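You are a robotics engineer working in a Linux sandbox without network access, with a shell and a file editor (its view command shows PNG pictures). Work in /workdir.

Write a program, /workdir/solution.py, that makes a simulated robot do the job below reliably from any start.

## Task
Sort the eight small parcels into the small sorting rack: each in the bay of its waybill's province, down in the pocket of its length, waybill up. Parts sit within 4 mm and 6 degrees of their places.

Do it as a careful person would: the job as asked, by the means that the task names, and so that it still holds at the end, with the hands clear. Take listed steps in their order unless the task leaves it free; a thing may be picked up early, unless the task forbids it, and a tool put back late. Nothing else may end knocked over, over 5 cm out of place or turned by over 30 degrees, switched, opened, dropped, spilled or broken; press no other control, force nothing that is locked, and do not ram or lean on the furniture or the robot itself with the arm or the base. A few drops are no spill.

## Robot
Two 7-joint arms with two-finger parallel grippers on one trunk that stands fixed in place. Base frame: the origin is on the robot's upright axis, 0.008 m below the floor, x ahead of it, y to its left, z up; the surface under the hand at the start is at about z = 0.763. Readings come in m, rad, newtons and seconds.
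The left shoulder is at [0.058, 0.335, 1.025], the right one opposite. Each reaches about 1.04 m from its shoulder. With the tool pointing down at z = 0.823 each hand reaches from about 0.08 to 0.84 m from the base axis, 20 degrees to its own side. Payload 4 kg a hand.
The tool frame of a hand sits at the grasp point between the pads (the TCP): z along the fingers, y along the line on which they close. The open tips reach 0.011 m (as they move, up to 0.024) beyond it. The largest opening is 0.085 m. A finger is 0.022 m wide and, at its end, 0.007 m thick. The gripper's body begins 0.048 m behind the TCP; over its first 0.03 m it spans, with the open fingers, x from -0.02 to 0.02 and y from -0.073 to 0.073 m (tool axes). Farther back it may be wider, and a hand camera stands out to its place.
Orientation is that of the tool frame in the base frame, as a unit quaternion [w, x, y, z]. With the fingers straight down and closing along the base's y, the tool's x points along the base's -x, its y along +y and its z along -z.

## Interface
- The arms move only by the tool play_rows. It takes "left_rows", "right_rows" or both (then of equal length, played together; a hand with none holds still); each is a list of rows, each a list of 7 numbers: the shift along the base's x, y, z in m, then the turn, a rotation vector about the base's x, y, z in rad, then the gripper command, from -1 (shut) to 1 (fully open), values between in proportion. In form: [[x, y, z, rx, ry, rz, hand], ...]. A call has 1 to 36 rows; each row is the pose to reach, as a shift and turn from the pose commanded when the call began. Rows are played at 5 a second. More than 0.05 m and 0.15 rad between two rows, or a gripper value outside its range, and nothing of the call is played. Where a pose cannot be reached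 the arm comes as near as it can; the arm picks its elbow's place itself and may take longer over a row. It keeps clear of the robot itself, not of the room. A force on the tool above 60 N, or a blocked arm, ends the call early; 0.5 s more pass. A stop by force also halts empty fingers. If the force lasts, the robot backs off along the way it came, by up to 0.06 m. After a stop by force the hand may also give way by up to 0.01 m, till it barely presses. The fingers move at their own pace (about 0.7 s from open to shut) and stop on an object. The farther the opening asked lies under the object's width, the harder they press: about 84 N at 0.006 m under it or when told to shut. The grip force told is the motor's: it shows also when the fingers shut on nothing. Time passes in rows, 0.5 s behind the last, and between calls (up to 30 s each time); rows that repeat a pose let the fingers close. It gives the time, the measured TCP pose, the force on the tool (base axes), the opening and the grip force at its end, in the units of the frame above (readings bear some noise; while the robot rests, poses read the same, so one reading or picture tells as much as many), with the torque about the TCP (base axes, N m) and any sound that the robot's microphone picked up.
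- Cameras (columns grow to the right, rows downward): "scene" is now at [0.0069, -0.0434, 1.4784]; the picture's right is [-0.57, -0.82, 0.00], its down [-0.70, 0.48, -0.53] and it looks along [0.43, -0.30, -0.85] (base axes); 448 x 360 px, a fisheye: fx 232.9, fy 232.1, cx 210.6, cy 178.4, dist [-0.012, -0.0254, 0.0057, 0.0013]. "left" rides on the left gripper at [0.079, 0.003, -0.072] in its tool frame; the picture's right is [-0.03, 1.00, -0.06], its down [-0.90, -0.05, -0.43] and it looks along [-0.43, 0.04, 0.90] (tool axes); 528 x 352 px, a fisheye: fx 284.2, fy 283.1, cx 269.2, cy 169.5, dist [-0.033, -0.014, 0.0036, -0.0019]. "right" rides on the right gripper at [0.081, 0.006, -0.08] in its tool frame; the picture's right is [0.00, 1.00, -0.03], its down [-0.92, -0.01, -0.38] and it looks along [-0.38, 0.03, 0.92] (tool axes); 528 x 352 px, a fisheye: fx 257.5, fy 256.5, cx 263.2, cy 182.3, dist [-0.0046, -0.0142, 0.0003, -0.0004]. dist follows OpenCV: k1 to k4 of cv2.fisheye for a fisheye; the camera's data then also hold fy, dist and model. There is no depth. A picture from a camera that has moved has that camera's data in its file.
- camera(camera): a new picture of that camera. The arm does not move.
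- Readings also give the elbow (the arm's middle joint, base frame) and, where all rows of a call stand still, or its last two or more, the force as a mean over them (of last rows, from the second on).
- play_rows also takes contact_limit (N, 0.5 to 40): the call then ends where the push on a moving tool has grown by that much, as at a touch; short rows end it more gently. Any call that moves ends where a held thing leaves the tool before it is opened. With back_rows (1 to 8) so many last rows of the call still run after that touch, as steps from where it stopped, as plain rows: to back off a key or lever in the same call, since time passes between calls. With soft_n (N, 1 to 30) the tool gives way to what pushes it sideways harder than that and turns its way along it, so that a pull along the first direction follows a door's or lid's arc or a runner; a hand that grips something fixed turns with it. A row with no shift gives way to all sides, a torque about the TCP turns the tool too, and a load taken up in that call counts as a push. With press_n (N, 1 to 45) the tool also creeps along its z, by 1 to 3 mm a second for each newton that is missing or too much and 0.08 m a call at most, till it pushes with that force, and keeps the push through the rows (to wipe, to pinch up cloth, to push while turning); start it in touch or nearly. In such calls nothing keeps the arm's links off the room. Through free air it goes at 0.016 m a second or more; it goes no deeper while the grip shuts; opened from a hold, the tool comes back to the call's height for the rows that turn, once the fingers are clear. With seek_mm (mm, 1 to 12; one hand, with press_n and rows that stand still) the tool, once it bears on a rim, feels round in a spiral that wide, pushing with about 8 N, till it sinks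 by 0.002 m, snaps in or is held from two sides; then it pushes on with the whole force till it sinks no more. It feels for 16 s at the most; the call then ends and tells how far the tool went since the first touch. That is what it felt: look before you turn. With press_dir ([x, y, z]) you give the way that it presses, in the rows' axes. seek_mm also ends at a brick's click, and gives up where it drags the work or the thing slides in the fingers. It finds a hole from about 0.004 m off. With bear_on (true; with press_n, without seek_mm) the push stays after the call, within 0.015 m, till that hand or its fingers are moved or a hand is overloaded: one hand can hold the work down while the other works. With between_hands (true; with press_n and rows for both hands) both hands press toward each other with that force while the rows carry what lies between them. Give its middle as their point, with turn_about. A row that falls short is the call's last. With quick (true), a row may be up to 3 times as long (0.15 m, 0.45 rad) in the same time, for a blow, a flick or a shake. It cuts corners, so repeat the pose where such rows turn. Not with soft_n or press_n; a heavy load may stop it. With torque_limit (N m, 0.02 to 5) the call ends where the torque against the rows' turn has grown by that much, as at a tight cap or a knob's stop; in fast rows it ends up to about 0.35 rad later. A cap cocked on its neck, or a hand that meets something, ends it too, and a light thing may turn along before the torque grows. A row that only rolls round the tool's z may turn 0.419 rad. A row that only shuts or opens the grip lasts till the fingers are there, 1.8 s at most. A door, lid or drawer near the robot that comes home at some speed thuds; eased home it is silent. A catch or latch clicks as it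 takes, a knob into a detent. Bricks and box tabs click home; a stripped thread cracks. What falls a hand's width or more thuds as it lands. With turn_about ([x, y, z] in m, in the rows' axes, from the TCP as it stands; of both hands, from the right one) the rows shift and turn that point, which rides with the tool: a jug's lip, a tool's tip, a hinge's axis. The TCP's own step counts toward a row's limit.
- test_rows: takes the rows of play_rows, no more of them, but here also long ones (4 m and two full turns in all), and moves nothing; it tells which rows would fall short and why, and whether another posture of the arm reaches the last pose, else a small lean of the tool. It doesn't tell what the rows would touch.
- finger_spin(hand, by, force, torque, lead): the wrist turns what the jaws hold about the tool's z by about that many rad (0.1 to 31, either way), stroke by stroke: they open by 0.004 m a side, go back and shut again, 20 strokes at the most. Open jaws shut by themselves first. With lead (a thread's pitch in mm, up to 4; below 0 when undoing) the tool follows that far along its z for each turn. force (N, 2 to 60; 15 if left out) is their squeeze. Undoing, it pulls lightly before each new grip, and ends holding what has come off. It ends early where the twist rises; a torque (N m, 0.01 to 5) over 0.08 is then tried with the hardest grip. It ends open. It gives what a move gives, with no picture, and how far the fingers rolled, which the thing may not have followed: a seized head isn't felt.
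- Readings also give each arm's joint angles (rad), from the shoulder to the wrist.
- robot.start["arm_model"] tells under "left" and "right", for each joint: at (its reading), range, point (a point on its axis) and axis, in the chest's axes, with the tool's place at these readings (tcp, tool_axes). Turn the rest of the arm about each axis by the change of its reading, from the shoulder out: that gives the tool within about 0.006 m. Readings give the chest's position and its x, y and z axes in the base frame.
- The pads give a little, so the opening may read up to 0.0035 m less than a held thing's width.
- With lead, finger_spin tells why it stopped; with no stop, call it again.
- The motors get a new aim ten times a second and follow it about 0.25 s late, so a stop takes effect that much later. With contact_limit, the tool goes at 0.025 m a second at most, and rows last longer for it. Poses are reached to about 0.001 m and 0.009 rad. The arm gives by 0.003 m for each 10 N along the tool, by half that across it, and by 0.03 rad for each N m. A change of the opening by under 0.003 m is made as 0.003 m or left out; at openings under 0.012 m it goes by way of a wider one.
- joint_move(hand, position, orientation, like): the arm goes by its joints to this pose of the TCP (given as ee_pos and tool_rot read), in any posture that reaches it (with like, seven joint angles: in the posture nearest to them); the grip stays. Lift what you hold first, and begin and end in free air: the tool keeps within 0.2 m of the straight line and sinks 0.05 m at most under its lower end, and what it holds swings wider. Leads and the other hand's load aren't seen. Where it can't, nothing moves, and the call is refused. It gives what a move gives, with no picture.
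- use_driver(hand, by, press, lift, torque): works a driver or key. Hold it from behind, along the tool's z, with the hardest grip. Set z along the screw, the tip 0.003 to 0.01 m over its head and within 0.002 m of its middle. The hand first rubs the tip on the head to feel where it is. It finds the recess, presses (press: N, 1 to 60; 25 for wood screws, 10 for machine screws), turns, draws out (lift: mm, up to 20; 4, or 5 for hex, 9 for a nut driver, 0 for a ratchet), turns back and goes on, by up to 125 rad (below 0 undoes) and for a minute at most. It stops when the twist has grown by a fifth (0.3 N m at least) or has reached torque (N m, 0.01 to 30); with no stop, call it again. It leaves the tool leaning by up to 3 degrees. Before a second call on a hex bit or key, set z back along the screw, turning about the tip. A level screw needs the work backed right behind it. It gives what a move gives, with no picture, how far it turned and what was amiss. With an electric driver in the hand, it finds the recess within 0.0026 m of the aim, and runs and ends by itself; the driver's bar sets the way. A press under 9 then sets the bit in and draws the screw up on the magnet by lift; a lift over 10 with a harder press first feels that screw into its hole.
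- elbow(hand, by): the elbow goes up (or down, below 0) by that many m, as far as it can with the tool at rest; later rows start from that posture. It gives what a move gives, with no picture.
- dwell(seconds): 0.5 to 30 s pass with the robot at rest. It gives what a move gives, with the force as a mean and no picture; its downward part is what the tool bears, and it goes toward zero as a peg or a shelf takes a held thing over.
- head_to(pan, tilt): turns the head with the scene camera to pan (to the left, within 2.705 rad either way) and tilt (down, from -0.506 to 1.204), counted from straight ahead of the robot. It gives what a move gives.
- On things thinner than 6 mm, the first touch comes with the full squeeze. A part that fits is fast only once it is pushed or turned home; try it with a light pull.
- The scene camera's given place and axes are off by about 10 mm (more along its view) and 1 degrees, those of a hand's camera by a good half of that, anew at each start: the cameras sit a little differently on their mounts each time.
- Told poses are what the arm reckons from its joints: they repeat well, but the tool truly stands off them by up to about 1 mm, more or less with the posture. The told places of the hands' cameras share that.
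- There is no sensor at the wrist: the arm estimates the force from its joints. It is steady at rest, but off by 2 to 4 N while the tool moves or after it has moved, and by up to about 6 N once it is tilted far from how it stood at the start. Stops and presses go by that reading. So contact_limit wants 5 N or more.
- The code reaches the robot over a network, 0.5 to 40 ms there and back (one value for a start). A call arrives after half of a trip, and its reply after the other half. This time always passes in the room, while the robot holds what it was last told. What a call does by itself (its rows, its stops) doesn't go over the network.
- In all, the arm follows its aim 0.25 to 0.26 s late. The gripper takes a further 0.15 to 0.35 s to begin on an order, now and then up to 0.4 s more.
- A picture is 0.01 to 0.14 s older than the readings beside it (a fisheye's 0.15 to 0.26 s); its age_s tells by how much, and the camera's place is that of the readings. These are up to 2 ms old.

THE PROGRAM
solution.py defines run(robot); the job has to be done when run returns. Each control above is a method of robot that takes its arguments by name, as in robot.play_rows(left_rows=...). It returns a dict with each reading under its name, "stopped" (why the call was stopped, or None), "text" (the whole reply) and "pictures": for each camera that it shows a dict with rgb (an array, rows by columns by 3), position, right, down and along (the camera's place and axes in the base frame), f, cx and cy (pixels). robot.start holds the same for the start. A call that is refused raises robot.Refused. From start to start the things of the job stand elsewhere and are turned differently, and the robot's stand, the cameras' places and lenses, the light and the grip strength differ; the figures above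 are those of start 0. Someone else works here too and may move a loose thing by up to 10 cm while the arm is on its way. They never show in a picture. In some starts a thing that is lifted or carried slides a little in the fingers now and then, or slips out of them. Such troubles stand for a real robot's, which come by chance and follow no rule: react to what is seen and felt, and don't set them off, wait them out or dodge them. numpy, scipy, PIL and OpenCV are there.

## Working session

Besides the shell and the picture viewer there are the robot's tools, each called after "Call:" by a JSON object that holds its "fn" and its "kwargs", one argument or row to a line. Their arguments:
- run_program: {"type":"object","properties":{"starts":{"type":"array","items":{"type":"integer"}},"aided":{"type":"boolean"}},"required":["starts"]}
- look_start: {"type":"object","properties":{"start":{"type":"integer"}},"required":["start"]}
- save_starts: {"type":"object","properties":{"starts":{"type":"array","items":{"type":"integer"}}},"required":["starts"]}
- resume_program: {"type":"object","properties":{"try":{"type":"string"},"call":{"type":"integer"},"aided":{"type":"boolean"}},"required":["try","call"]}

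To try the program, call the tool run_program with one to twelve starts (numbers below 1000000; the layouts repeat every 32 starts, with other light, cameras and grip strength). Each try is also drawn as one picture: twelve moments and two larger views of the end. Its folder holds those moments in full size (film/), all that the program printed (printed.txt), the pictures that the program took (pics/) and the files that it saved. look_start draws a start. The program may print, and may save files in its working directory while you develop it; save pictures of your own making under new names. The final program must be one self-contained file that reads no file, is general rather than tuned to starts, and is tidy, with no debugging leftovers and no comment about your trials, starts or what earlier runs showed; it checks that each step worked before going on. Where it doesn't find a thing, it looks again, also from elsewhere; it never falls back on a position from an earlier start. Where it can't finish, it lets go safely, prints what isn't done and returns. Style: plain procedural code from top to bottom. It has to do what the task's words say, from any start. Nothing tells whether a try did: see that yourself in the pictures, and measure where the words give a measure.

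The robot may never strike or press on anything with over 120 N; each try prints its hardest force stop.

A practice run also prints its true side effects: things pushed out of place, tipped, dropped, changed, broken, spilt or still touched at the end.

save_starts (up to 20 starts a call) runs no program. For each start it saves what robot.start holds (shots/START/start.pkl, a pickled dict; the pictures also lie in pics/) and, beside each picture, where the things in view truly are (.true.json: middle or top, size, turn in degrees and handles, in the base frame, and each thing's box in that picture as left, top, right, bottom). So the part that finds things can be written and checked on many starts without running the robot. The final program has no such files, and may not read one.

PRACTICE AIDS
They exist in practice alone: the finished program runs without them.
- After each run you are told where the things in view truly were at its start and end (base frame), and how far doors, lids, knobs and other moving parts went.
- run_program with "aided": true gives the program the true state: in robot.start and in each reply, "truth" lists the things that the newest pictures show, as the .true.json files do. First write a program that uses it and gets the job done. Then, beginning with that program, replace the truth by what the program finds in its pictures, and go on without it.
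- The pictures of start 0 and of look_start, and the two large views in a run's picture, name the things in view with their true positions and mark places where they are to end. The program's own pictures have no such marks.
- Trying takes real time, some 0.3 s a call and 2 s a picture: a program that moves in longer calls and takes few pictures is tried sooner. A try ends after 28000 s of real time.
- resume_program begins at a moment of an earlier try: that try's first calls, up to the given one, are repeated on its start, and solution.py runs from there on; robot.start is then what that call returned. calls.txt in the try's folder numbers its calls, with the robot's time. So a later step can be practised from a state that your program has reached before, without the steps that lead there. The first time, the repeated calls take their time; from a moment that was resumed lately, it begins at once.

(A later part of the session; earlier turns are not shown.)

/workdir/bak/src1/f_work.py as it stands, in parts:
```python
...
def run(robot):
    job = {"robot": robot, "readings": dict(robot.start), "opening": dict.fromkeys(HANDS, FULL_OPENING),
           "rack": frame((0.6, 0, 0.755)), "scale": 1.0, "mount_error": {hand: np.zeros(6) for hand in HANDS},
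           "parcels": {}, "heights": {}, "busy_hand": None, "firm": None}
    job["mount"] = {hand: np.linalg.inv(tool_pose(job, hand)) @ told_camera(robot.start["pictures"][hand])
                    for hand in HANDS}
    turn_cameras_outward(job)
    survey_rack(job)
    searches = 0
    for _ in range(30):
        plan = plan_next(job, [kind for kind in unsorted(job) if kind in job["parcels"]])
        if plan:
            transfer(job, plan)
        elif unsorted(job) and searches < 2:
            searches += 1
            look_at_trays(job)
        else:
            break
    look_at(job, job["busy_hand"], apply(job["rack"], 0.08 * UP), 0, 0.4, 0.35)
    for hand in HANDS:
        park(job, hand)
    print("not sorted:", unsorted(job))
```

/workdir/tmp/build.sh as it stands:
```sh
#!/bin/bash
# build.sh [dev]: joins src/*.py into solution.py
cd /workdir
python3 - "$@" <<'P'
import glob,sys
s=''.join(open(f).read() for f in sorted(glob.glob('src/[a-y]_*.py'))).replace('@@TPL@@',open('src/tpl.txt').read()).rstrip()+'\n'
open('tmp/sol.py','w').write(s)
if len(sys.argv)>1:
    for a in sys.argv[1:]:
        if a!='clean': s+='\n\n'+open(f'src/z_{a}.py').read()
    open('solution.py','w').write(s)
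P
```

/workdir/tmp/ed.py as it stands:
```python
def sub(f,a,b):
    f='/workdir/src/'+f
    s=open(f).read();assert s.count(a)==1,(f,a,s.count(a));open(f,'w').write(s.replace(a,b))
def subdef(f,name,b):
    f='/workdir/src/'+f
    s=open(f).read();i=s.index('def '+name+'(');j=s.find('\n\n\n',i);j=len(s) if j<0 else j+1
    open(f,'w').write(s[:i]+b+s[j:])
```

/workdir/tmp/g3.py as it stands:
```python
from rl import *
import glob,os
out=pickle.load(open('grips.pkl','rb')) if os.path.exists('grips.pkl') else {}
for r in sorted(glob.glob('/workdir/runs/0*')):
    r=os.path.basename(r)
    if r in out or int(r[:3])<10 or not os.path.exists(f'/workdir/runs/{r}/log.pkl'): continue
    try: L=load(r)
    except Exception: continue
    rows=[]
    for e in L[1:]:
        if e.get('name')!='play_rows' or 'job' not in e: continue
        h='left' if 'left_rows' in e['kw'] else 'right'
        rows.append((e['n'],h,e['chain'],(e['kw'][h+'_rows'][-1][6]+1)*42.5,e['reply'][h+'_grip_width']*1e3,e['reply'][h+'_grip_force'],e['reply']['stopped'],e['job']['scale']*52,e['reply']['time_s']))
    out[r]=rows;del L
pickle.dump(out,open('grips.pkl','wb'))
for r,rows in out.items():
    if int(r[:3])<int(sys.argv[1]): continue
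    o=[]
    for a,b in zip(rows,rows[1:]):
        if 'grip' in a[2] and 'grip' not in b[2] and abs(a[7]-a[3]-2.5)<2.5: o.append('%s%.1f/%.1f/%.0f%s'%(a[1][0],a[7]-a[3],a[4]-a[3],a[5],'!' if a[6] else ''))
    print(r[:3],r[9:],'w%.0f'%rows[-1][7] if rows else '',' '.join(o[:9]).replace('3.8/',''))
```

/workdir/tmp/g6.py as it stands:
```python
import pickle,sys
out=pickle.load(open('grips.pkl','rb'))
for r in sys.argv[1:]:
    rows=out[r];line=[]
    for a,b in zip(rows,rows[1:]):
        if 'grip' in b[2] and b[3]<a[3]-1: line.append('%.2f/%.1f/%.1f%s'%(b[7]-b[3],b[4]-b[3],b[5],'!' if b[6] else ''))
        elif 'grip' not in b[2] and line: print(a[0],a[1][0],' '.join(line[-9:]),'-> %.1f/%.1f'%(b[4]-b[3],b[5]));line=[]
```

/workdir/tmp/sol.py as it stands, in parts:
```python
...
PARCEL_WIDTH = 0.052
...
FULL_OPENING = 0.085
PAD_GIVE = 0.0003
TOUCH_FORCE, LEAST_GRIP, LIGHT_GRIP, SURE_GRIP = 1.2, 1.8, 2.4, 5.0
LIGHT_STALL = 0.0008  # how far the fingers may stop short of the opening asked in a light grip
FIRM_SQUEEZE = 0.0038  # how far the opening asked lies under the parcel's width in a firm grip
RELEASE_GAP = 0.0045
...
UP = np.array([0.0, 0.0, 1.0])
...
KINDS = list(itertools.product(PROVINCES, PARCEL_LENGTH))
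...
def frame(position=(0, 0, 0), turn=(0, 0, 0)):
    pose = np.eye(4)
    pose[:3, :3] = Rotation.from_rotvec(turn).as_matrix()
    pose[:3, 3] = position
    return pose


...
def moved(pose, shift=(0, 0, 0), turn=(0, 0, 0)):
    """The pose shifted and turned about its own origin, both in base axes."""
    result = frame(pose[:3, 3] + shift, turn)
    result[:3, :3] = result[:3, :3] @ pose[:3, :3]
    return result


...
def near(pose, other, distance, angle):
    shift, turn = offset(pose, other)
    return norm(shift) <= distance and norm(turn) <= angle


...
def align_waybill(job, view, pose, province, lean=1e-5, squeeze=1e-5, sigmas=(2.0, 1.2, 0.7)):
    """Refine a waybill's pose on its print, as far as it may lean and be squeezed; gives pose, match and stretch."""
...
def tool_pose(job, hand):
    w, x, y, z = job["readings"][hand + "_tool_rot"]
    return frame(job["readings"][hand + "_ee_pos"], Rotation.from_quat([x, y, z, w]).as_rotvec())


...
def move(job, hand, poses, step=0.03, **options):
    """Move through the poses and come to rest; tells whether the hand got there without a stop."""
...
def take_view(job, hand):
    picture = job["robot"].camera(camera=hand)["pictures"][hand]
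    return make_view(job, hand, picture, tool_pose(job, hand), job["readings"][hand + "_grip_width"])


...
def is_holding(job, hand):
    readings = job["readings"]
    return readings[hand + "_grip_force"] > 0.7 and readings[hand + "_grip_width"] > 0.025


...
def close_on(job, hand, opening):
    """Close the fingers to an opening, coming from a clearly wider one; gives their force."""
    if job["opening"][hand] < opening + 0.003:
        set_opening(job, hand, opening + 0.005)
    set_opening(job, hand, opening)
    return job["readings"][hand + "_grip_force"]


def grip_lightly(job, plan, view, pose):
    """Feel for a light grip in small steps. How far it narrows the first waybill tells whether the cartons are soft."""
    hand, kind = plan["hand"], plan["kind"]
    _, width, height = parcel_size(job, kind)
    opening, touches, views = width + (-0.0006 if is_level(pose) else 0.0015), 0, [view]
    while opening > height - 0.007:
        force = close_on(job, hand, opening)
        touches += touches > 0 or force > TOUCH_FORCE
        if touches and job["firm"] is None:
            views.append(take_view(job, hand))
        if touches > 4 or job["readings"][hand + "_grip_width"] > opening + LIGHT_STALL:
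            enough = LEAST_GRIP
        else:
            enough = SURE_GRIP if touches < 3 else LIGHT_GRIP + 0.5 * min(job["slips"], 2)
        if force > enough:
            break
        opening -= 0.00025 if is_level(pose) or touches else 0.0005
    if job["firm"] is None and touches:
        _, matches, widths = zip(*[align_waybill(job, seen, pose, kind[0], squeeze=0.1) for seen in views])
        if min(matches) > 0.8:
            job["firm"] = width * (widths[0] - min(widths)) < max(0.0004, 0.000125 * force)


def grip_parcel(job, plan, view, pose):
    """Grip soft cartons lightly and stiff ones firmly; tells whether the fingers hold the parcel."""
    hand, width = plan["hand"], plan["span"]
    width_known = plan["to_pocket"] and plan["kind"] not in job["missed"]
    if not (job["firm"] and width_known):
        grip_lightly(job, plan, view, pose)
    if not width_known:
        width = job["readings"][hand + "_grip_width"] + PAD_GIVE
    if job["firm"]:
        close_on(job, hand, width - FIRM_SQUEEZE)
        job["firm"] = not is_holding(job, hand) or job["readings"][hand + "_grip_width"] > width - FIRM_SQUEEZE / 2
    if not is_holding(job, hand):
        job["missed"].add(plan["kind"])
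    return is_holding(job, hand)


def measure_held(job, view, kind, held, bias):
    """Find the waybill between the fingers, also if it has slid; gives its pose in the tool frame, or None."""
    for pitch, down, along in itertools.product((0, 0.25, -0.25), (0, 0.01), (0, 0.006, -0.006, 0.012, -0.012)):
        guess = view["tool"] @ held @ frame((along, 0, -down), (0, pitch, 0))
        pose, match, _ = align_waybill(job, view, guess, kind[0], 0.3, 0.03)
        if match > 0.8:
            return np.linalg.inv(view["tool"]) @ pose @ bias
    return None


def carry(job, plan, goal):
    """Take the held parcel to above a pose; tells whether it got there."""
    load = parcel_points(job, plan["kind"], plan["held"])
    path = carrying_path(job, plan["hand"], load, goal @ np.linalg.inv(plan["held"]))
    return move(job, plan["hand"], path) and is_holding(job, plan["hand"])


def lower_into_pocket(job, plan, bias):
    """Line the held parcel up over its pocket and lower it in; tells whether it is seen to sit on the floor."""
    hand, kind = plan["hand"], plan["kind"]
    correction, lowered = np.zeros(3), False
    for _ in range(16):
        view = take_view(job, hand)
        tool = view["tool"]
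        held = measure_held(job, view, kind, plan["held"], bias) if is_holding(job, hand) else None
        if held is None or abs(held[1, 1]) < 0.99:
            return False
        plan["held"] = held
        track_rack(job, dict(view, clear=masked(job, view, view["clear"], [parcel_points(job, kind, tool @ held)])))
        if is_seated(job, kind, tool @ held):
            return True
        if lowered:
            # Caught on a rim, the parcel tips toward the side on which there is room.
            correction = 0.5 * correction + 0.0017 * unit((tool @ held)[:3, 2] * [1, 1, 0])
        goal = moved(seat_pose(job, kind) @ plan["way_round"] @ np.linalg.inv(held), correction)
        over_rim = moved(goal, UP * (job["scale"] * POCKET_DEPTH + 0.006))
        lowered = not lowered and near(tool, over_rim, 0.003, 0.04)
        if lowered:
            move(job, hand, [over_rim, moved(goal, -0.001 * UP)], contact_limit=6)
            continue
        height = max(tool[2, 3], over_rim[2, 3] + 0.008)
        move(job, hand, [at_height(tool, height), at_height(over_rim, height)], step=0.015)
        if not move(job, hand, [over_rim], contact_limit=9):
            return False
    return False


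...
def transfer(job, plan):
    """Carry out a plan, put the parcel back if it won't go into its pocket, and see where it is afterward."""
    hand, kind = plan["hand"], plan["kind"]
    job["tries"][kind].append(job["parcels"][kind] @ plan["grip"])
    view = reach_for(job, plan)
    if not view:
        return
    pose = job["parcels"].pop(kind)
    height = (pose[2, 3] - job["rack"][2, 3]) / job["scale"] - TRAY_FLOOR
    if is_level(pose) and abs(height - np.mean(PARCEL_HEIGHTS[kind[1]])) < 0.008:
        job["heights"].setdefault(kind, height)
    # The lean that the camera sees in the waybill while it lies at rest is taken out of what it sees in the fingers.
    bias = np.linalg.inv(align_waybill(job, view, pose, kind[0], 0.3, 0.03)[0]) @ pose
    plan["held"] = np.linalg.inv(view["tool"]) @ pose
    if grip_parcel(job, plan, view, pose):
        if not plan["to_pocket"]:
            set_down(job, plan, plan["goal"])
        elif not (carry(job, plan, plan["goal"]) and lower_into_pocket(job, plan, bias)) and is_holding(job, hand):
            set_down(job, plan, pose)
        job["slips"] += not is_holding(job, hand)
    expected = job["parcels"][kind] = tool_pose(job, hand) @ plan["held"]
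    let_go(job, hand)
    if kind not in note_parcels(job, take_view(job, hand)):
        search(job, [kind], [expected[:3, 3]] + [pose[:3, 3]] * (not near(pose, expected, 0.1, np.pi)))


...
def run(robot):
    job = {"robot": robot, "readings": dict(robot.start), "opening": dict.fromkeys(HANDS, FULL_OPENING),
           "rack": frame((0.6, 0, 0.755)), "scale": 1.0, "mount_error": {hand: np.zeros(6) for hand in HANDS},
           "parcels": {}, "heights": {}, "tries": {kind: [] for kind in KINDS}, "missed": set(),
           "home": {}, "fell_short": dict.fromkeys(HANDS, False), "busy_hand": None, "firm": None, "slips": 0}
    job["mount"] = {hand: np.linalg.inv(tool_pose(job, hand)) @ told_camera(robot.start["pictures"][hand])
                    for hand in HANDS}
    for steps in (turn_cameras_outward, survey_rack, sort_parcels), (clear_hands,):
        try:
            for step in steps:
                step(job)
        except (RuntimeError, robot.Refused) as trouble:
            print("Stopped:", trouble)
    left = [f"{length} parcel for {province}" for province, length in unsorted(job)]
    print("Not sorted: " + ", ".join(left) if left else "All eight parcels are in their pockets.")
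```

```bash
cd /workdir/tmp && python3 - <<'E'
from ed import *
sub('a_base.py','''PAD_GIVE = 0.0003
TOUCH_FORCE, LEAST_GRIP, LIGHT_GRIP, SURE_GRIP = 1.2, 1.8, 2.4, 5.0
LIGHT_STALL = 0.0008  # how far the fingers may stop short of the opening asked in a light grip
''','''TOUCH_FORCE, LIGHT_GRIP, GRIP_STEP = 1.2, 2.3, 0.6
SOFT_CARTON = 0.00014  # how far a carton that counts as soft gives for each newton
''')
subdef('f_work.py','grip_lightly','''def grip_lightly(job, hand, opening, force, step=0.00025):
    """Close the fingers step by step from an opening, till they press with this force."""
    while opening > 0.028 and (pressing := close_on(job, hand, opening)) < force:
        step = 0.00015 if pressing > TOUCH_FORCE else step
        opening -= step


def judge_cartons(job, plan, view, pose):
    """Note whether the cartons bear a firm grip, from how far a light one has narrowed the waybill since a view."""
    _, matches, stretches = zip(*[align_waybill(job, seen, pose, plan["kind"][0], squeeze=0.1)
                                  for seen in (view, take_view(job, plan["hand"]))])
    if min(matches) > 0.8:
        narrowing = plan["span"] * (stretches[0] - stretches[1])
        job["firm"] = narrowing < SOFT_CARTON * job["readings"][plan["hand"] + "_grip_force"]


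def measure_held(job, view, kind, held):
    """Find the waybill between the fingers, also if it has slid; gives its pose in the tool frame, or None."""
    for pitch, down, along in itertools.product((0, 0.25, -0.25), (0, 0.01), (0, 0.006, -0.006, 0.012, -0.012)):
        guess = view["tool"] @ held @ frame((along, 0, -down), (0, pitch, 0))
        pose, match, _ = align_waybill(job, view, guess, kind[0], 0.3, 0.03)
        if match > 0.8:
            return np.linalg.inv(view["tool"]) @ pose
    return None


def slips_when_lifted(job, plan):
    """Lift the parcel a little; if it is seen to slip in the fingers, go back down and tell so."""
    hand, tool = plan["hand"], tool_pose(job, plan["hand"])
    before = measure_held(job, take_view(job, hand), plan["kind"], plan["held"])
    move(job, hand, [moved(tool, 0.007 * UP)] * 4)
    after = measure_held(job, take_view(job, hand), plan["kind"], plan["held"])
    slipped = before is not None and (after is None or not near(before, after, 0.0015, 0.035))
    if slipped:
        move(job, hand, [tool], contact_limit=6)
    return slipped
''')
s=open('/workdir/src/f_work.py').read()
i=s.rindex('def measure_held(');j=s.index('def carry(')
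open('/workdir/src/f_work.py','w').write(s[:i]+s[j:])
subdef('f_work.py','grip_parcel','''def grip_parcel(job, plan, view, pose):
    """Grip stiff cartons firmly and soft ones just as hard as they need; tells whether the fingers hold the parcel."""
    hand, kind, readings = plan["hand"], plan["kind"], job["readings"]
    force = LIGHT_GRIP + (0 if job["firm"] else GRIP_STEP * min(job["slips"][kind], 3))
    if not plan["to_pocket"]:
        grip_lightly(job, hand, job["scale"] * PARCEL_WIDTH + 0.0015, force, step=0.0005)
    elif not job["firm"]:
        grip_lightly(job, hand, plan["span"] - 0.0006, force)
        if job["firm"] is None:
            judge_cartons(job, plan, view, pose)
    if job["firm"]:
        width = plan["span"] if plan["to_pocket"] else readings[hand + "_grip_width"]
        close_on(job, hand, width - FIRM_SQUEEZE)
        job["firm"] = not is_holding(job, hand) or readings[hand + "_grip_width"] > width - FIRM_SQUEEZE / 2
    else:
        while is_holding(job, hand) and force < 3 * LIGHT_GRIP and slips_when_lifted(job, plan):
            force = max(force, readings[hand + "_grip_force"]) + GRIP_STEP
            grip_lightly(job, hand, job["opening"][hand], force)
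    return is_holding(job, hand)
''')
sub('f_work.py','''        held = measure_held(job, view, kind, plan["held"], bias) if is_holding(job, hand) else None
        if held is None or abs(held[1, 1]) < 0.99:
            return False
        plan["held"] = held
''','''        held = measure_held(job, view, kind, plan["held"]) if is_holding(job, hand) else None
        if held is None or abs(held[1, 1]) < 0.99:
            return False
        held = plan["held"] = held @ bias
''')
sub('f_work.py','job["slips"] += not','job["slips"][kind] += not')
sub('f_work.py',''' for kind in KINDS}, "missed": set(),''',''' for kind in KINDS}, "slips": dict.fromkeys(KINDS, 0),''')
sub('f_work.py',''', "firm": None, "slips": 0}''',''', "firm": None}''')
E
./build.sh log; python3 -m pyflakes sol.py 2>/dev/null; awk 'length>120' sol.py | head
```

```text
(no output)
```

Call:
{"fn": "run_program", "kwargs": {
  "starts": [17,30,2,103]
}}

```text
start 17: the program ran to its end; ended at 457 s after 270 calls; force stops 0; side effects: none; picture: runs/040_start17/film.png
truly, at the start (base frame, m): long small parcel middle [0.702, 0.177, 0.767], turned 97.0 degrees; short small parcel middle [0.699, 0.271, 0.77], turned 137.0 degrees; short small parcel middle [0.564, 0.159, 0.768], turned -96.0 degrees; long small parcel middle [0.584, -0.426, 0.765], turned -100.0 degrees; short small parcel middle [0.698, -0.437, 0.771], turned -116.0 degrees; long small parcel middle [0.567, 0.248, 0.766], turned 100.0 degrees; long small parcel middle [0.724, -0.364, 0.768], turned 50.0 degrees; short small parcel middle [0.568, -0.334, 0.769], turned -106.0 degrees; grey post tray middle [0.648, 0.211, 0.752], turned -83.0 degrees; green post tray middle [0.643, -0.399, 0.752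], turned -96.0 degrees; small sorting rack middle [0.669, -0.094, 0.779], turned -93.0 degrees
truly, at the end (base frame, m): long small parcel middle [0.75, -0.137, 0.818], turned 87.0 degrees; short small parcel middle [0.597, -0.052, 0.779], turned 87.0 degrees; short small parcel middle [0.74, -0.059, 0.819], turned -93.0 degrees; long small parcel middle [0.606, -0.129, 0.775], turned -92.0 degrees; short small parcel middle [0.588, -0.201, 0.78], turned -92.0 degrees; long small parcel middle [0.758, 0.013, 0.817], turned 87.0 degrees; long small parcel middle [0.613, 0.021, 0.778], turned 87.0 degrees; short small parcel middle [0.733, -0.208, 0.82], turned -93.0 degrees; green post tray middle [0.643, -0.399, 0.752], turned -96.0 degrees; grey post tray middle [0.648, 0.211, 0.752], turned -83.0 degrees
All eight parcels are in their pockets.

start 30: the program ran to its end; ended at 511 s after 305 calls; force stops 0; side effects: none; picture: runs/040_start30/film.png
truly, at the start (base frame, m): long small parcel middle [0.676, -0.527, 0.784], turned -70.0 degrees; short small parcel middle [0.552, -0.553, 0.787], turned -79.0 degrees; short small parcel middle [0.673, -0.43, 0.785], turned -83.0 degrees; long small parcel middle [0.576, 0.133, 0.782], turned 94.0 degrees; short small parcel middle [0.717, 0.131, 0.788], turned 100.0 degrees; long small parcel middle [0.537, -0.457, 0.783], turned -104.0 degrees; long small parcel middle [0.716, 0.237, 0.785], turned -82.0 degrees; short small parcel middle [0.575, 0.235, 0.786], turned 57.0 degrees; green post tray middle [0.64, 0.189, 0.766], turned -84.0 degrees; small sorting rack middle [0.616, -0.138, 0.798], turned -93.0 degrees; grey post tray middle [0.599, -0.497, 0.766], turned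 -83.0 degrees
truly, at the end (base frame, m): long small parcel middle [0.708, -0.187, 0.842], turned -93.0 degrees; short small parcel middle [0.533, -0.089, 0.798], turned -94.0 degrees; short small parcel middle [0.698, -0.099, 0.843], turned -93.0 degrees; long small parcel middle [0.544, -0.178, 0.793], turned 86.0 degrees; short small parcel middle [0.523, -0.26, 0.799], turned 87.0 degrees; long small parcel middle [0.719, -0.016, 0.841], turned -94.0 degrees; long small parcel middle [0.554, -0.007, 0.796], turned -93.0 degrees; short small parcel middle [0.688, -0.272, 0.844], turned 87.0 degrees; grey post tray middle [0.599, -0.497, 0.766], turned -83.0 degrees; green post tray middle [0.641, 0.189, 0.766], turned -84.0 degrees
All eight parcels are in their pockets.

start 2: the program ran to its end; ended at 462 s after 276 calls; force stops 0; side effects: none; picture: runs/040_start2/film.png
truly, at the start (base frame, m): long small parcel middle [0.587, 0.345, 0.775], turned 58.0 degrees; short small parcel middle [0.541, 0.266, 0.778], turned -152.0 degrees; short small parcel middle [0.767, -0.376, 0.776], turned 61.0 degrees; long small parcel middle [0.744, -0.289, 0.773], turned -86.0 degrees; short small parcel middle [0.74, 0.318, 0.779], turned -145.0 degrees; long small parcel middle [0.59, -0.402, 0.774], turned -69.0 degrees; long small parcel middle [0.732, 0.215, 0.776], turned -95.0 degrees; short small parcel middle [0.573, -0.311, 0.777], turned -91.0 degrees; small sorting rack middle [0.611, -0.04, 0.788], turned -90.0 degrees; grey post tray middle [0.649, 0.289, 0.757], turned -101.0 degrees; green post tray middle [0.671, -0.341, 0.757], turned -84.0 degrees
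truly, at the end (base frame, m): long small parcel middle [0.7, -0.083, 0.829], turned 89.0 degrees; short small parcel middle [0.53, 0.002, 0.788], turned -90.0 degrees; short small parcel middle [0.686, 0.001, 0.83], turned 89.0 degrees; long small parcel middle [0.545, -0.081, 0.783], turned -91.0 degrees; short small parcel middle [0.53, -0.16, 0.789], turned -90.0 degrees; long small parcel middle [0.702, 0.08, 0.828], turned -90.0 degrees; long small parcel middle [0.546, 0.081, 0.786], turned -91.0 degrees; short small parcel middle [0.686, -0.161, 0.831], turned -90.0 degrees; grey post tray middle [0.649, 0.289, 0.757], turned -101.0 degrees; green post tray middle [0.671, -0.342, 0.757], turned -84.0 degrees
All eight parcels are in their pockets.

start 103: the program ran to its end; ended at 440 s after 248 calls; force stops 0; side effects: none; picture: runs/040_start103/film.png
truly, at the start (base frame, m): long small parcel middle [0.747, 0.274, 0.787], turned 141.0 degrees; short small parcel middle [0.7, -0.325, 0.79], turned 107.0 degrees; short small parcel middle [0.533, -0.443, 0.788], turned -49.0 degrees; long small parcel middle [0.519, -0.33, 0.785], turned -95.0 degrees; short small parcel middle [0.597, 0.358, 0.791], turned -78.0 degrees; long small parcel middle [0.704, -0.438, 0.786], turned -110.0 degrees; long small parcel middle [0.557, 0.28, 0.788], turned 101.0 degrees; short small parcel middle [0.708, 0.174, 0.789], turned 67.0 degrees; small sorting rack middle [0.615, -0.084, 0.8], turned -94.0 degrees; green post tray middle [0.654, 0.274, 0.77], turned 58.0 degrees; grey post tray middle [0.614, -0.384, 0.77], turned 88.0 degrees
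truly, at the end (base frame, m): long small parcel middle [0.699, -0.13, 0.839], turned 86.0 degrees; short small parcel middle [0.541, -0.04, 0.8], turned 86.0 degrees; short small parcel middle [0.69, -0.05, 0.84], turned -94.0 degrees; long small parcel middle [0.549, -0.12, 0.795], turned -94.0 degrees; short small parcel middle [0.529, -0.194, 0.801], turned -93.0 degrees; long small parcel middle [0.71, 0.025, 0.838], turned -94.0 degrees; long small parcel middle [0.559, 0.035, 0.798], turned 87.0 degrees; short small parcel middle [0.678, -0.206, 0.841], turned 86.0 degrees; grey post tray middle [0.614, -0.384, 0.77], turned 88.0 degrees; green post tray middle [0.655, 0.274, 0.77], turned 58.0 degrees
All eight parcels are in their pockets.
```

```bash
cd /workdir/tmp && python3 g3.py 40 >/dev/null; python3 g6.py 040_start17 040_start30 040_start2 040_start103 | cut -c1-170
```

```text
60 r 0.60/0.6/1.4 0.75/0.8/0.7 0.90/0.3/2.2 1.05/0.4/1.0 1.20/0.3/3.3 -> 0.3/2.9
86 r 0.60/0.6/0.0 0.85/0.2/1.8 1.00/1.0/1.3 1.15/0.6/2.7 -> 0.6/2.9
112 r 0.60/0.0/2.2 0.75/0.8/0.5 0.90/0.9/0.4 1.05/0.4/2.3 -> 0.4/2.2
140 r 0.60/0.6/1.0 0.85/0.9/0.9 1.10/0.5/2.0 1.25/0.7/1.5 1.40/0.5/3.3 -> 0.5/2.8
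168 l 0.60/0.6/0.8 0.85/0.2/1.8 1.00/0.4/0.8 1.15/0.3/3.0 -> 0.3/2.2
194 l 0.60/0.6/0.0 0.85/0.2/1.9 1.00/0.4/1.7 1.15/0.3/2.7 -> 0.3/2.4
220 l 0.60/0.6/0.2 0.85/0.2/2.0 1.00/1.0/1.1 1.15/0.6/2.6 -> 0.6/2.9
256 l 0.60/0.0/1.3 0.75/0.8/1.1 0.90/0.9/1.1 1.05/0.4/2.4 1.05/0.4/0.4 1.30/0.7/2.8 1.45/-0.4/7.4 -> -0.4/7.5
66 r 0.60/0.2/0.1 0.85/0.5/0.6 1.10/0.1/2.0 1.25/0.3/0.8 1.40/1.0/0.8 1.55/0.3/2.2 1.70/0.7/1.5 1.85/0.6/3.5 -> 0.6/3.0
98 r 0.60/0.5/0.2 0.85/0.8/0.4 1.10/0.1/1.7 1.25/0.3/1.2 1.40/0.1/1.8 1.55/0.6/0.9 1.70/0.4/3.0 -> 0.4/3.6
127 r 0.60/0.5/0.7 0.85/0.8/0.8 1.10/0.1/1.9 1.25/0.9/1.2 1.40/0.4/3.0 -> 0.4/1.9
160 r 0.60/0.5/0.0 0.85/-0.1/1.4 1.00/0.6/1.6 1.15/0.8/0.0 1.30/0.3/2.0 1.45/0.5/1.5 1.60/0.3/3.2 -> 0.3/2.7
189 r 0.60/0.5/0.6 0.85/0.8/0.2 1.10/0.1/1.6 1.25/0.9/1.2 1.40/0.4/2.3 -> 0.1/2.4
223 r 0.60/0.5/0.0 0.85/0.5/2.7 0.85/0.8/1.8 1.00/0.0/2.8 1.15/0.8/2.1 1.30/0.3/2.9 -> 0.3/1.7
262 l 0.60/0.5/0.7 0.85/0.8/0.8 1.10/0.1/2.5 1.10/0.7/2.2 1.25/0.3/2.5 1.40/1.0/2.4 1.55/0.6/2.5 1.70/0.4/3.7 -> 0.4/3.1
290 l 0.60/0.2/0.2 0.85/0.8/0.7 1.10/0.1/1.2 1.35/1.0/1.2 1.60/0.3/2.6 -> 0.3/2.8
60 r 0.60/0.7/0.1 0.85/0.9/1.1 1.10/0.1/1.7 1.25/0.5/1.8 1.40/0.4/3.1 -> 0.4/3.7
88 r 0.60/0.7/0.4 0.85/-0.2/1.7 1.00/0.3/1.3 1.15/0.4/1.0 1.30/0.3/2.9 -> 0.3/2.5
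111 r 0.60/0.7/0.5 0.85/0.1/2.3 -> -0.2/1.9
137 r 0.60/-0.1/1.4 0.75/0.0/1.2 0.90/1.0/0.8 1.05/0.0/2.6 -> 0.0/2.2
167 l 0.60/0.7/0.5 0.85/-0.2/2.1 1.00/0.3/1.5 1.15/0.4/1.1 1.30/0.3/3.3 -> 0.3/3.0
196 l 0.60/0.7/0.4 0.85/-0.2/2.2 1.00/0.3/1.5 1.15/0.4/1.2 1.30/0.3/3.3 -> 0.3/3.3
232 l 0.60/0.7/0.7 0.85/0.1/2.6 0.85/0.1/1.7 1.00/0.3/0.5 1.15/0.1/3.0 1.30/0.6/2.0 1.45/0.4/4.0 -> 0.0/4.2
261 l 0.60/0.7/0.2 0.85/-0.2/2.1 1.00/0.3/1.4 1.15/0.4/1.3 1.30/0.3/3.2 -> 0.3/3.0
62 r 0.60/0.5/0.7 0.85/0.7/0.6 1.10/0.5/2.7 3.80/1.8/9.5 -> 1.8/8.7
83 r 0.60/0.5/1.0 0.85/0.7/3.5 -> 0.7/3.1
108 r 0.60/0.5/1.4 0.75/0.6/0.6 0.90/0.2/3.0 -> 0.2/3.3
132 r 0.60/0.5/1.7 0.75/0.6/1.0 0.90/0.2/3.0 -> 0.2/2.9
156 l 0.60/0.5/0.5 0.85/0.2/3.1 -> 0.2/2.1
183 l 0.60/-0.0/1.9 0.75/0.6/0.6 0.90/0.8/0.4 1.05/0.4/2.6 -> 0.4/2.5
207 l 0.60/0.5/1.8 0.75/0.6/0.7 0.90/0.2/3.1 -> 0.2/3.4
234 l 0.60/-0.0/1.3 0.75/0.6/0.9 0.90/0.8/0.9 1.05/0.4/3.1 -> 0.4/2.6
```

Call:
{"fn": "run_program", "kwargs": {
  "starts": [128,129,130,131,132,133,134,135,136,137,138,139]
}}

```text
start 128: the program ran to its end; ended at 2035 s after 544 calls; force stops 0; side effects: none; picture: runs/041_start128/film.png
truly, at the start (base frame, m): long small parcel middle [0.619, 0.13, 0.788], turned 93.0 degrees; short small parcel middle [0.578, -0.559, 0.792], turned -131.0 degrees; short small parcel middle [0.761, 0.123, 0.79], turned -140.0 degrees; long small parcel middle [0.604, -0.444, 0.786], turned 99.0 degrees; short small parcel middle [0.755, -0.476, 0.793], turned -169.0 degrees; long small parcel middle [0.731, -0.57, 0.787], turned 101.0 degrees; long small parcel middle [0.761, 0.222, 0.79], turned -102.0 degrees; short small parcel middle [0.618, 0.261, 0.791], turned -87.0 degrees; small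 sorting rack middle [0.662, -0.158, 0.803], turned -92.0 degrees; green post tray middle [0.693, 0.175, 0.77], turned -104.0 degrees
truly, at the end (base frame, m): long small parcel middle [0.756, -0.204, 0.847], turned 89.0 degrees; short small parcel middle [0.577, -0.111, 0.803], turned -92.0 degrees; short small parcel middle [0.744, -0.115, 0.848], turned -92.0 degrees; long small parcel middle [0.591, -0.2, 0.797], turned 88.0 degrees; short small parcel middle [0.7, -0.365, 0.791], turned -101.0 degrees; long small parcel middle [0.762, -0.031, 0.846], turned 88.0 degrees; long small parcel middle [0.595, -0.028, 0.8], turned -92.0 degrees; short small parcel middle [0.739, -0.29, 0.849], turned -91.0 degrees; grey post tray middle [0.667, -0.514, 0.77], turned -97.0 degrees
Not sorted: short parcel for SHANDONG

start 129: the program ran to its end; ended at 426 s after 234 calls; force stops 0; side effects: none; picture: runs/041_start129/film.png
truly, at the start (base frame, m): long small parcel middle [0.61, -0.223, 0.781], turned -70.0 degrees; short small parcel middle [0.617, -0.314, 0.784], turned 77.0 degrees; short small parcel middle [0.775, -0.192, 0.782], turned -103.0 degrees; long small parcel middle [0.78, -0.315, 0.779], turned 121.0 degrees; short small parcel middle [0.675, 0.378, 0.785], turned 34.0 degrees; long small parcel middle [0.649, 0.482, 0.78], turned 118.0 degrees; long small parcel middle [0.531, 0.376, 0.782], turned -77.0 degrees; short small parcel middle [0.492, 0.49, 0.783], turned -111.0 degrees; small sorting rack middle [0.621, 0.049, 0.793], turned -76.0 degrees; grey post tray middle [0.697, -0.268, 0.766], turned 104.0 degrees
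truly, at the end (base frame, m): long small parcel middle [0.71, 0.032, 0.832], turned -76.0 degrees; short small parcel middle [0.537, 0.069, 0.793], turned 104.0 degrees; short small parcel middle [0.679, 0.104, 0.833], turned -76.0 degrees; long small parcel middle [0.57, -0.003, 0.789], turned 104.0 degrees; short small parcel middle [0.575, -0.079, 0.794], turned 103.0 degrees; long small parcel middle [0.675, 0.177, 0.831], turned 104.0 degrees; long small parcel middle [0.534, 0.143, 0.791], turned -76.0 degrees; short small parcel middle [0.715, -0.045, 0.834], turned -76.0 degrees; green post tray middle [0.587, 0.439, 0.766], turned 92.0 degrees; grey post tray middle [0.697, -0.268, 0.766], turned 104.0 degrees
All eight parcels are in their pockets.

start 130: the program ran to its end; ended at 422 s after 209 calls; force stops 0; side effects: none; picture: runs/041_start130/film.png
truly, at the start (base frame, m): long small parcel middle [0.587, 0.345, 0.775], turned 58.0 degrees; short small parcel middle [0.541, 0.266, 0.778], turned -152.0 degrees; short small parcel middle [0.766, -0.377, 0.776], turned 60.0 degrees; long small parcel middle [0.744, -0.29, 0.773], turned -86.0 degrees; short small parcel middle [0.74, 0.318, 0.779], turned -145.0 degrees; long small parcel middle [0.59, -0.402, 0.774], turned -69.0 degrees; long small parcel middle [0.732, 0.215, 0.776], turned -95.0 degrees; short small parcel middle [0.573, -0.311, 0.777], turned -91.0 degrees; grey post tray middle [0.649, 0.288, 0.757], turned -101.0 degrees; small sorting rack middle [0.611, -0.04, 0.788], turned -90.0 degrees
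truly, at the end (base frame, m): long small parcel middle [0.703, -0.083, 0.829], turned 90.0 degrees; short small parcel middle [0.53, 0.002, 0.788], turned -90.0 degrees; short small parcel middle [0.686, 0.001, 0.83], turned 89.0 degrees; long small parcel middle [0.545, -0.081, 0.783], turned -90.0 degrees; short small parcel middle [0.531, -0.161, 0.789], turned -90.0 degrees; long small parcel middle [0.702, 0.079, 0.828], turned -90.0 degrees; long small parcel middle [0.546, 0.081, 0.786], turned -91.0 degrees; short small parcel middle [0.686, -0.16, 0.831], turned -91.0 degrees; grey post tray middle [0.649, 0.288, 0.757], turned -101.0 degrees; green post tray middle [0.671, -0.342, 0.757], turned -84.0 degrees
All eight parcels are in their pockets.

start 131: the program ran to its end; ended at 398 s after 194 calls; force stops 0; side effects: none; picture: runs/041_start131/film.png
truly, at the start (base frame, m): long small parcel middle [0.684, 0.228, 0.779], turned -94.0 degrees; short small parcel middle [0.704, 0.32, 0.783], turned 65.0 degrees; short small parcel middle [0.55, -0.356, 0.781], turned 88.0 degrees; long small parcel middle [0.575, 0.349, 0.777], turned -140.0 degrees; short small parcel middle [0.527, 0.262, 0.784], turned -111.0 degrees; long small parcel middle [0.531, -0.44, 0.778], turned -84.0 degrees; long small parcel middle [0.682, -0.368, 0.781], turned -95.0 degrees; short small parcel middle [0.656, -0.465, 0.782], turned 157.0 degrees; green post tray middle [0.599, -0.412, 0.761], turned -101.0 degrees; small sorting rack middle [0.634, -0.054, 0.794], turned -111.0 degrees; grey post tray middle [0.632, 0.311, 0.761], turned -99.0 degrees
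truly, at the end (base frame, m): long small parcel middle [0.71, -0.129, 0.838], turned -111.0 degrees; short small parcel middle [0.57, 0.018, 0.794], turned 69.0 degrees; short small parcel middle [0.724, -0.04, 0.839], turned 69.0 degrees; long small parcel middle [0.553, -0.07, 0.788], turned -111.0 degrees; short small parcel middle [0.506, -0.143, 0.795], turned -111.0 degrees; long small parcel middle [0.771, 0.032, 0.837], turned -111.0 degrees; long small parcel middle [0.613, 0.091, 0.792], turned -111.0 degrees; short small parcel middle [0.664, -0.203, 0.84], turned 69.0 degrees; green post tray middle [0.599, -0.412, 0.761], turned -101.0 degrees; grey post tray middle [0.633, 0.311, 0.761], turned -99.0 degrees
All eight parcels are in their pockets.

start 132: the program ran to its end; ended at 378 s after 187 calls; force stops 0; side effects: none; picture: runs/041_start132/film.png
truly, at the start (base frame, m): long small parcel middle [0.499, -0.357, 0.769], turned -101.0 degrees; short small parcel middle [0.632, -0.361, 0.772], turned -153.0 degrees; short small parcel middle [0.782, 0.331, 0.77], turned 132.0 degrees; long small parcel middle [0.644, -0.262, 0.768], turned -101.0 degrees; short small parcel middle [0.485, -0.271, 0.773], turned -101.0 degrees; long small parcel middle [0.733, 0.236, 0.769], turned 38.0 degrees; long small parcel middle [0.612, 0.373, 0.77], turned 135.0 degrees; short small parcel middle [0.591, 0.251, 0.771], turned 67.0 degrees; grey post tray middle [0.677, 0.307, 0.754], turned -103.0 degrees; small sorting rack middle [0.628, 0.007, 0.781], turned -110.0 degrees; green post tray middle [0.571, -0.314, 0.754], turned -97.0 degrees
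truly, at the end (base frame, m): long small parcel middle [0.692, -0.058, 0.819], turned -110.0 degrees; short small parcel middle [0.572, 0.067, 0.781], turned -110.0 degrees; short small parcel middle [0.705, 0.019, 0.82], turned 70.0 degrees; long small parcel middle [0.558, -0.008, 0.777], turned -111.0 degrees; short small parcel middle [0.52, -0.072, 0.782], turned -110.0 degrees; long small parcel middle [0.743, 0.08, 0.818], turned 70.0 degrees; long small parcel middle [0.61, 0.13, 0.78], turned 70.0 degrees; short small parcel middle [0.653, -0.12, 0.821], turned 70.0 degrees; green post tray middle [0.571, -0.314, 0.754], turned -97.0 degrees; grey post tray middle [0.677, 0.307, 0.754], turned -103.0 degrees
All eight parcels are in their pockets.

start 133: the program ran to its end; ended at 437 s after 234 calls; force stops 0; side effects: none; picture: runs/041_start133/film.png
truly, at the start (base frame, m): long small parcel middle [0.695, 0.394, 0.784], turned -80.0 degrees; short small parcel middle [0.68, 0.297, 0.787], turned -145.0 degrees; short small parcel middle [0.581, -0.347, 0.785], turned -55.0 degrees; long small parcel middle [0.57, -0.226, 0.783], turned 89.0 degrees; short small parcel middle [0.535, 0.406, 0.788], turned -173.0 degrees; long small parcel middle [0.552, 0.281, 0.784], turned -88.0 degrees; long small parcel middle [0.693, -0.351, 0.785], turned -167.0 degrees; short small parcel middle [0.727, -0.247, 0.786], turned 80.0 degrees; green post tray middle [0.614, 0.345, 0.769], turned -87.0 degrees; small sorting rack middle [0.618, 0.02, 0.796], turned -98.0 degrees; grey post tray middle [0.651, -0.299, 0.769], turned -97.0 degrees
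truly, at the end (base frame, m): long small parcel middle [0.695, -0.029, 0.834], turned -98.0 degrees; short small parcel middle [0.551, 0.068, 0.796], turned -98.0 degrees; short small parcel middle [0.691, 0.048, 0.835], turned -98.0 degrees; long small parcel middle [0.553, -0.009, 0.791], turned 82.0 degrees; short small parcel middle [0.529, -0.079, 0.797], turned 82.0 degrees; long small parcel middle [0.714, 0.117, 0.833], turned -98.0 degrees; long small parcel middle [0.573, 0.138, 0.794], turned -98.0 degrees; short small parcel middle [0.671, -0.098, 0.836], turned 82.0 degrees; green post tray middle [0.614, 0.345, 0.769], turned -87.0 degrees; grey post tray middle [0.651, -0.299, 0.769], turned -97.0 degrees
All eight parcels are in their pockets.

start 134: the program ran to its end; ended at 384 s after 192 calls; force stops 0; side effects: none; picture: runs/041_start134/film.png
truly, at the start (base frame, m): long small parcel middle [0.593, -0.423, 0.789], turned 95.0 degrees; short small parcel middle [0.456, 0.388, 0.792], turned 151.0 degrees; short small parcel middle [0.445, -0.384, 0.79], turned -143.0 degrees; long small parcel middle [0.479, 0.282, 0.787], turned -91.0 degrees; short small parcel middle [0.61, -0.334, 0.793], turned 71.0 degrees; long small parcel middle [0.465, -0.27, 0.788], turned 81.0 degrees; long small parcel middle [0.623, 0.419, 0.79], turned -71.0 degrees; short small parcel middle [0.618, 0.314, 0.791], turned -115.0 degrees; small sorting rack middle [0.556, -0.002, 0.803], turned -81.0 degrees; grey post tray middle [0.539, -0.355, 0.771], turned -100.0 degrees; green post tray middle [0.554, 0.354, 0.771], turned -76.0 degrees
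truly, at the end (base frame, m): long small parcel middle [0.653, -0.03, 0.845], turned 99.0 degrees; short small parcel middle [0.467, 0.027, 0.803], turned 99.0 degrees; short small parcel middle [0.626, 0.053, 0.846], turned -82.0 degrees; long small parcel middle [0.495, -0.054, 0.797], turned -81.0 degrees; short small parcel middle [0.491, -0.137, 0.804], turned 99.0 degrees; long small parcel middle [0.627, 0.135, 0.844], turned 99.0 degrees; long small parcel middle [0.471, 0.111, 0.8], turned -81.0 degrees; short small parcel middle [0.65, -0.113, 0.847], turned -81.0 degrees; grey post tray middle [0.539, -0.355, 0.771], turned -100.0 degrees; green post tray middle [0.554, 0.354, 0.771], turned -76.0 degrees
All eight parcels are in their pockets.

start 135: the program ran to its end; ended at 384 s after 192 calls; force stops 0; side effects: none; picture: runs/041_start135/film.png
truly, at the start (base frame, m): long small parcel middle [0.747, 0.274, 0.787], turned 141.0 degrees; short small parcel middle [0.7, -0.325, 0.79], turned 107.0 degrees; short small parcel middle [0.532, -0.443, 0.788], turned -49.0 degrees; long small parcel middle [0.519, -0.331, 0.785], turned -95.0 degrees; short small parcel middle [0.597, 0.358, 0.791], turned -78.0 degrees; long small parcel middle [0.704, -0.439, 0.786], turned -110.0 degrees; long small parcel middle [0.557, 0.28, 0.788], turned 101.0 degrees; short small parcel middle [0.708, 0.174, 0.789], turned 67.0 degrees; green post tray middle [0.655, 0.274, 0.77], turned 58.0 degrees; small sorting rack middle [0.615, -0.085, 0.8], turned -94.0 degrees
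truly, at the end (base frame, m): long small parcel middle [0.698, -0.131, 0.839], turned 86.0 degrees; short small parcel middle [0.54, -0.039, 0.8], turned 86.0 degrees; short small parcel middle [0.689, -0.05, 0.84], turned -94.0 degrees; long small parcel middle [0.549, -0.12, 0.795], turned -94.0 degrees; short small parcel middle [0.529, -0.194, 0.801], turned -94.0 degrees; long small parcel middle [0.709, 0.025, 0.838], turned -94.0 degrees; long small parcel middle [0.559, 0.034, 0.798], turned 86.0 degrees; short small parcel middle [0.678, -0.206, 0.841], turned 86.0 degrees; grey post tray middle [0.614, -0.384, 0.77], turned 88.0 degrees; green post tray middle [0.655, 0.274, 0.77], turned 58.0 degrees
All eight parcels are in their pockets.

start 136: the program ran to its end; ended at 414 s after 210 calls; force stops 0; side effects: none; picture: runs/041_start136/film.png
truly, at the start (base frame, m): long small parcel middle [0.479, 0.273, 0.777], turned -99.0 degrees; short small parcel middle [0.71, -0.447, 0.78], turned -140.0 degrees; short small parcel middle [0.492, 0.174, 0.778], turned 45.0 degrees; long small parcel middle [0.662, -0.351, 0.775], turned 96.0 degrees; short small parcel middle [0.614, 0.287, 0.781], turned -37.0 degrees; long small parcel middle [0.573, -0.472, 0.776], turned 113.0 degrees; long small parcel middle [0.629, 0.193, 0.778], turned 89.0 degrees; short small parcel middle [0.534, -0.392, 0.779], turned 147.0 degrees; grey post tray middle [0.548, 0.233, 0.758], turned -86.0 degrees; small sorting rack middle [0.586, -0.087, 0.791], turned -87.0 degrees
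truly, at the end (base frame, m): long small parcel middle [0.686, -0.127, 0.835], turned -87.0 degrees; short small parcel middle [0.498, -0.047, 0.791], turned -87.0 degrees; short small parcel middle [0.663, -0.038, 0.836], turned 93.0 degrees; long small parcel middle [0.518, -0.136, 0.786], turned 93.0 degrees; short small parcel middle [0.508, -0.22, 0.792], turned -86.0 degrees; long small parcel middle [0.675, 0.048, 0.834], turned 93.0 degrees; long small parcel middle [0.509, 0.038, 0.789], turned 93.0 degrees; short small parcel middle [0.673, -0.21, 0.837], turned 93.0 degrees; grey post tray middle [0.548, 0.233, 0.758], turned -86.0 degrees; green post tray middle [0.614, -0.421, 0.758], turned -74.0 degrees
All eight parcels are in their pockets.

start 137: the program ran to its end; ended at 775 s after 417 calls; force stops 0; side effects: small jiangsu short broken; picture: runs/041_start137/film.png
truly, at the start (base frame, m): long small parcel middle [0.745, -0.477, 0.782], turned 84.0 degrees; short small parcel middle [0.715, -0.376, 0.785], turned -50.0 degrees; short small parcel middle [0.548, 0.307, 0.783], turned -157.0 degrees; long small parcel middle [0.56, 0.21, 0.78], turned -91.0 degrees; short small parcel middle [0.693, 0.224, 0.786], turned -133.0 degrees; long small parcel middle [0.57, -0.385, 0.781], turned -86.0 degrees; long small parcel middle [0.68, 0.331, 0.783], turned 86.0 degrees; short small parcel middle [0.597, -0.474, 0.784], turned 12.0 degrees; green post tray middle [0.623, 0.272, 0.764], turned -91.0 degrees; small sorting rack middle [0.588, -0.068, 0.796], turned -102.0 degrees
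truly, at the end (base frame, m): long small parcel middle [0.672, -0.131, 0.84], turned 78.0 degrees; short small parcel middle [0.514, -0.006, 0.796], turned -102.0 degrees; short small parcel middle [0.674, -0.041, 0.842], turned -103.0 degrees; long small parcel middle [0.51, -0.097, 0.791], turned -102.0 degrees; short small parcel middle [0.477, -0.175, 0.797], turned -102.0 degrees; long small parcel middle [0.709, 0.037, 0.839], turned -102.0 degrees; long small parcel middle [0.546, 0.072, 0.794], turned 78.0 degrees; short small parcel middle [0.64, -0.21, 0.843], turned 78.0 degrees; green post tray middle [0.623, 0.272, 0.764], turned -91.0 degrees; grey post tray middle [0.658, -0.423, 0.764], turned -85.0 degrees
Not sorted: short parcel for JIANGSU

start 138: the program ran to its end; ended at 433 s after 206 calls; force stops 0; side effects: none; picture: runs/041_start138/film.png
truly, at the start (base frame, m): long small parcel middle [0.622, -0.433, 0.769], turned 88.0 degrees; short small parcel middle [0.745, -0.462, 0.772], turned -134.0 degrees; short small parcel middle [0.613, -0.515, 0.77], turned 122.0 degrees; long small parcel middle [0.577, 0.134, 0.767], turned -107.0 degrees; short small parcel middle [0.718, 0.11, 0.773], turned 78.0 degrees; long small parcel middle [0.759, 0.213, 0.768], turned -86.0 degrees; long small parcel middle [0.749, -0.561, 0.77], turned 69.0 degrees; short small parcel middle [0.589, 0.233, 0.771], turned 139.0 degrees; small sorting rack middle [0.627, -0.161, 0.781], turned -116.0 degrees; green post tray middle [0.671, 0.174, 0.753], turned 85.0 degrees; grey post tray middle [0.679, -0.487, 0.753], turned 82.0 degrees
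truly, at the end (base frame, m): long small parcel middle [0.688, -0.234, 0.821], turned 64.0 degrees; short small parcel middle [0.575, -0.092, 0.781], turned -116.0 degrees; short small parcel middle [0.709, -0.157, 0.822], turned 64.0 degrees; long small parcel middle [0.552, -0.17, 0.777], turned -116.0 degrees; short small parcel middle [0.507, -0.232, 0.782], turned 64.0 degrees; long small parcel middle [0.755, -0.095, 0.82], turned -116.0 degrees; long small parcel middle [0.62, -0.029, 0.78], turned 64.0 degrees; short small parcel middle [0.641, -0.297, 0.823], turned 64.0 degrees; grey post tray middle [0.679, -0.488, 0.753], turned 82.0 degrees
All eight parcels are in their pockets.

start 139: the program ran to its end; ended at 408 s after 208 calls; force stops 0; side effects: none; picture: runs/041_start139/film.png
truly, at the start (base frame, m): long small parcel middle [0.671, 0.312, 0.783], turned -106.0 degrees; short small parcel middle [0.513, 0.286, 0.786], turned -19.0 degrees; short small parcel middle [0.599, -0.223, 0.784], turned -79.0 degrees; long small parcel middle [0.689, -0.268, 0.781], turned 171.0 degrees; short small parcel middle [0.644, 0.419, 0.787], turned -20.0 degrees; long small parcel middle [0.52, 0.38, 0.782], turned -106.0 degrees; long small parcel middle [0.58, -0.34, 0.784], turned -35.0 degrees; short small parcel middle [0.677, -0.378, 0.785], turned 76.0 degrees; grey post tray middle [0.584, 0.347, 0.766], turned -81.0 degrees; small sorting rack middle [0.546, 0.019, 0.795], turned -91.0 degrees; green post tray middle [0.641, -0.302, 0.766], turned -100.0 degrees
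truly, at the end (base frame, m): long small parcel middle [0.633, -0.023, 0.836], turned -91.0 degrees; short small parcel middle [0.467, 0.06, 0.795], turned -91.0 degrees; short small parcel middle [0.62, 0.059, 0.837], turned -91.0 degrees; long small parcel middle [0.481, -0.021, 0.79], turned 89.0 degrees; short small parcel middle [0.464, -0.098, 0.796], turned -90.0 degrees; long small parcel middle [0.635, 0.136, 0.835], turned -90.0 degrees; long small parcel middle [0.483, 0.137, 0.793], turned -91.0 degrees; short small parcel middle [0.618, -0.099, 0.838], turned 89.0 degrees; grey post tray middle [0.585, 0.347, 0.766], turned -81.0 degrees; green post tray middle [0.641, -0.302, 0.766], turned -100.0 degrees
All eight parcels are in their pockets.
```

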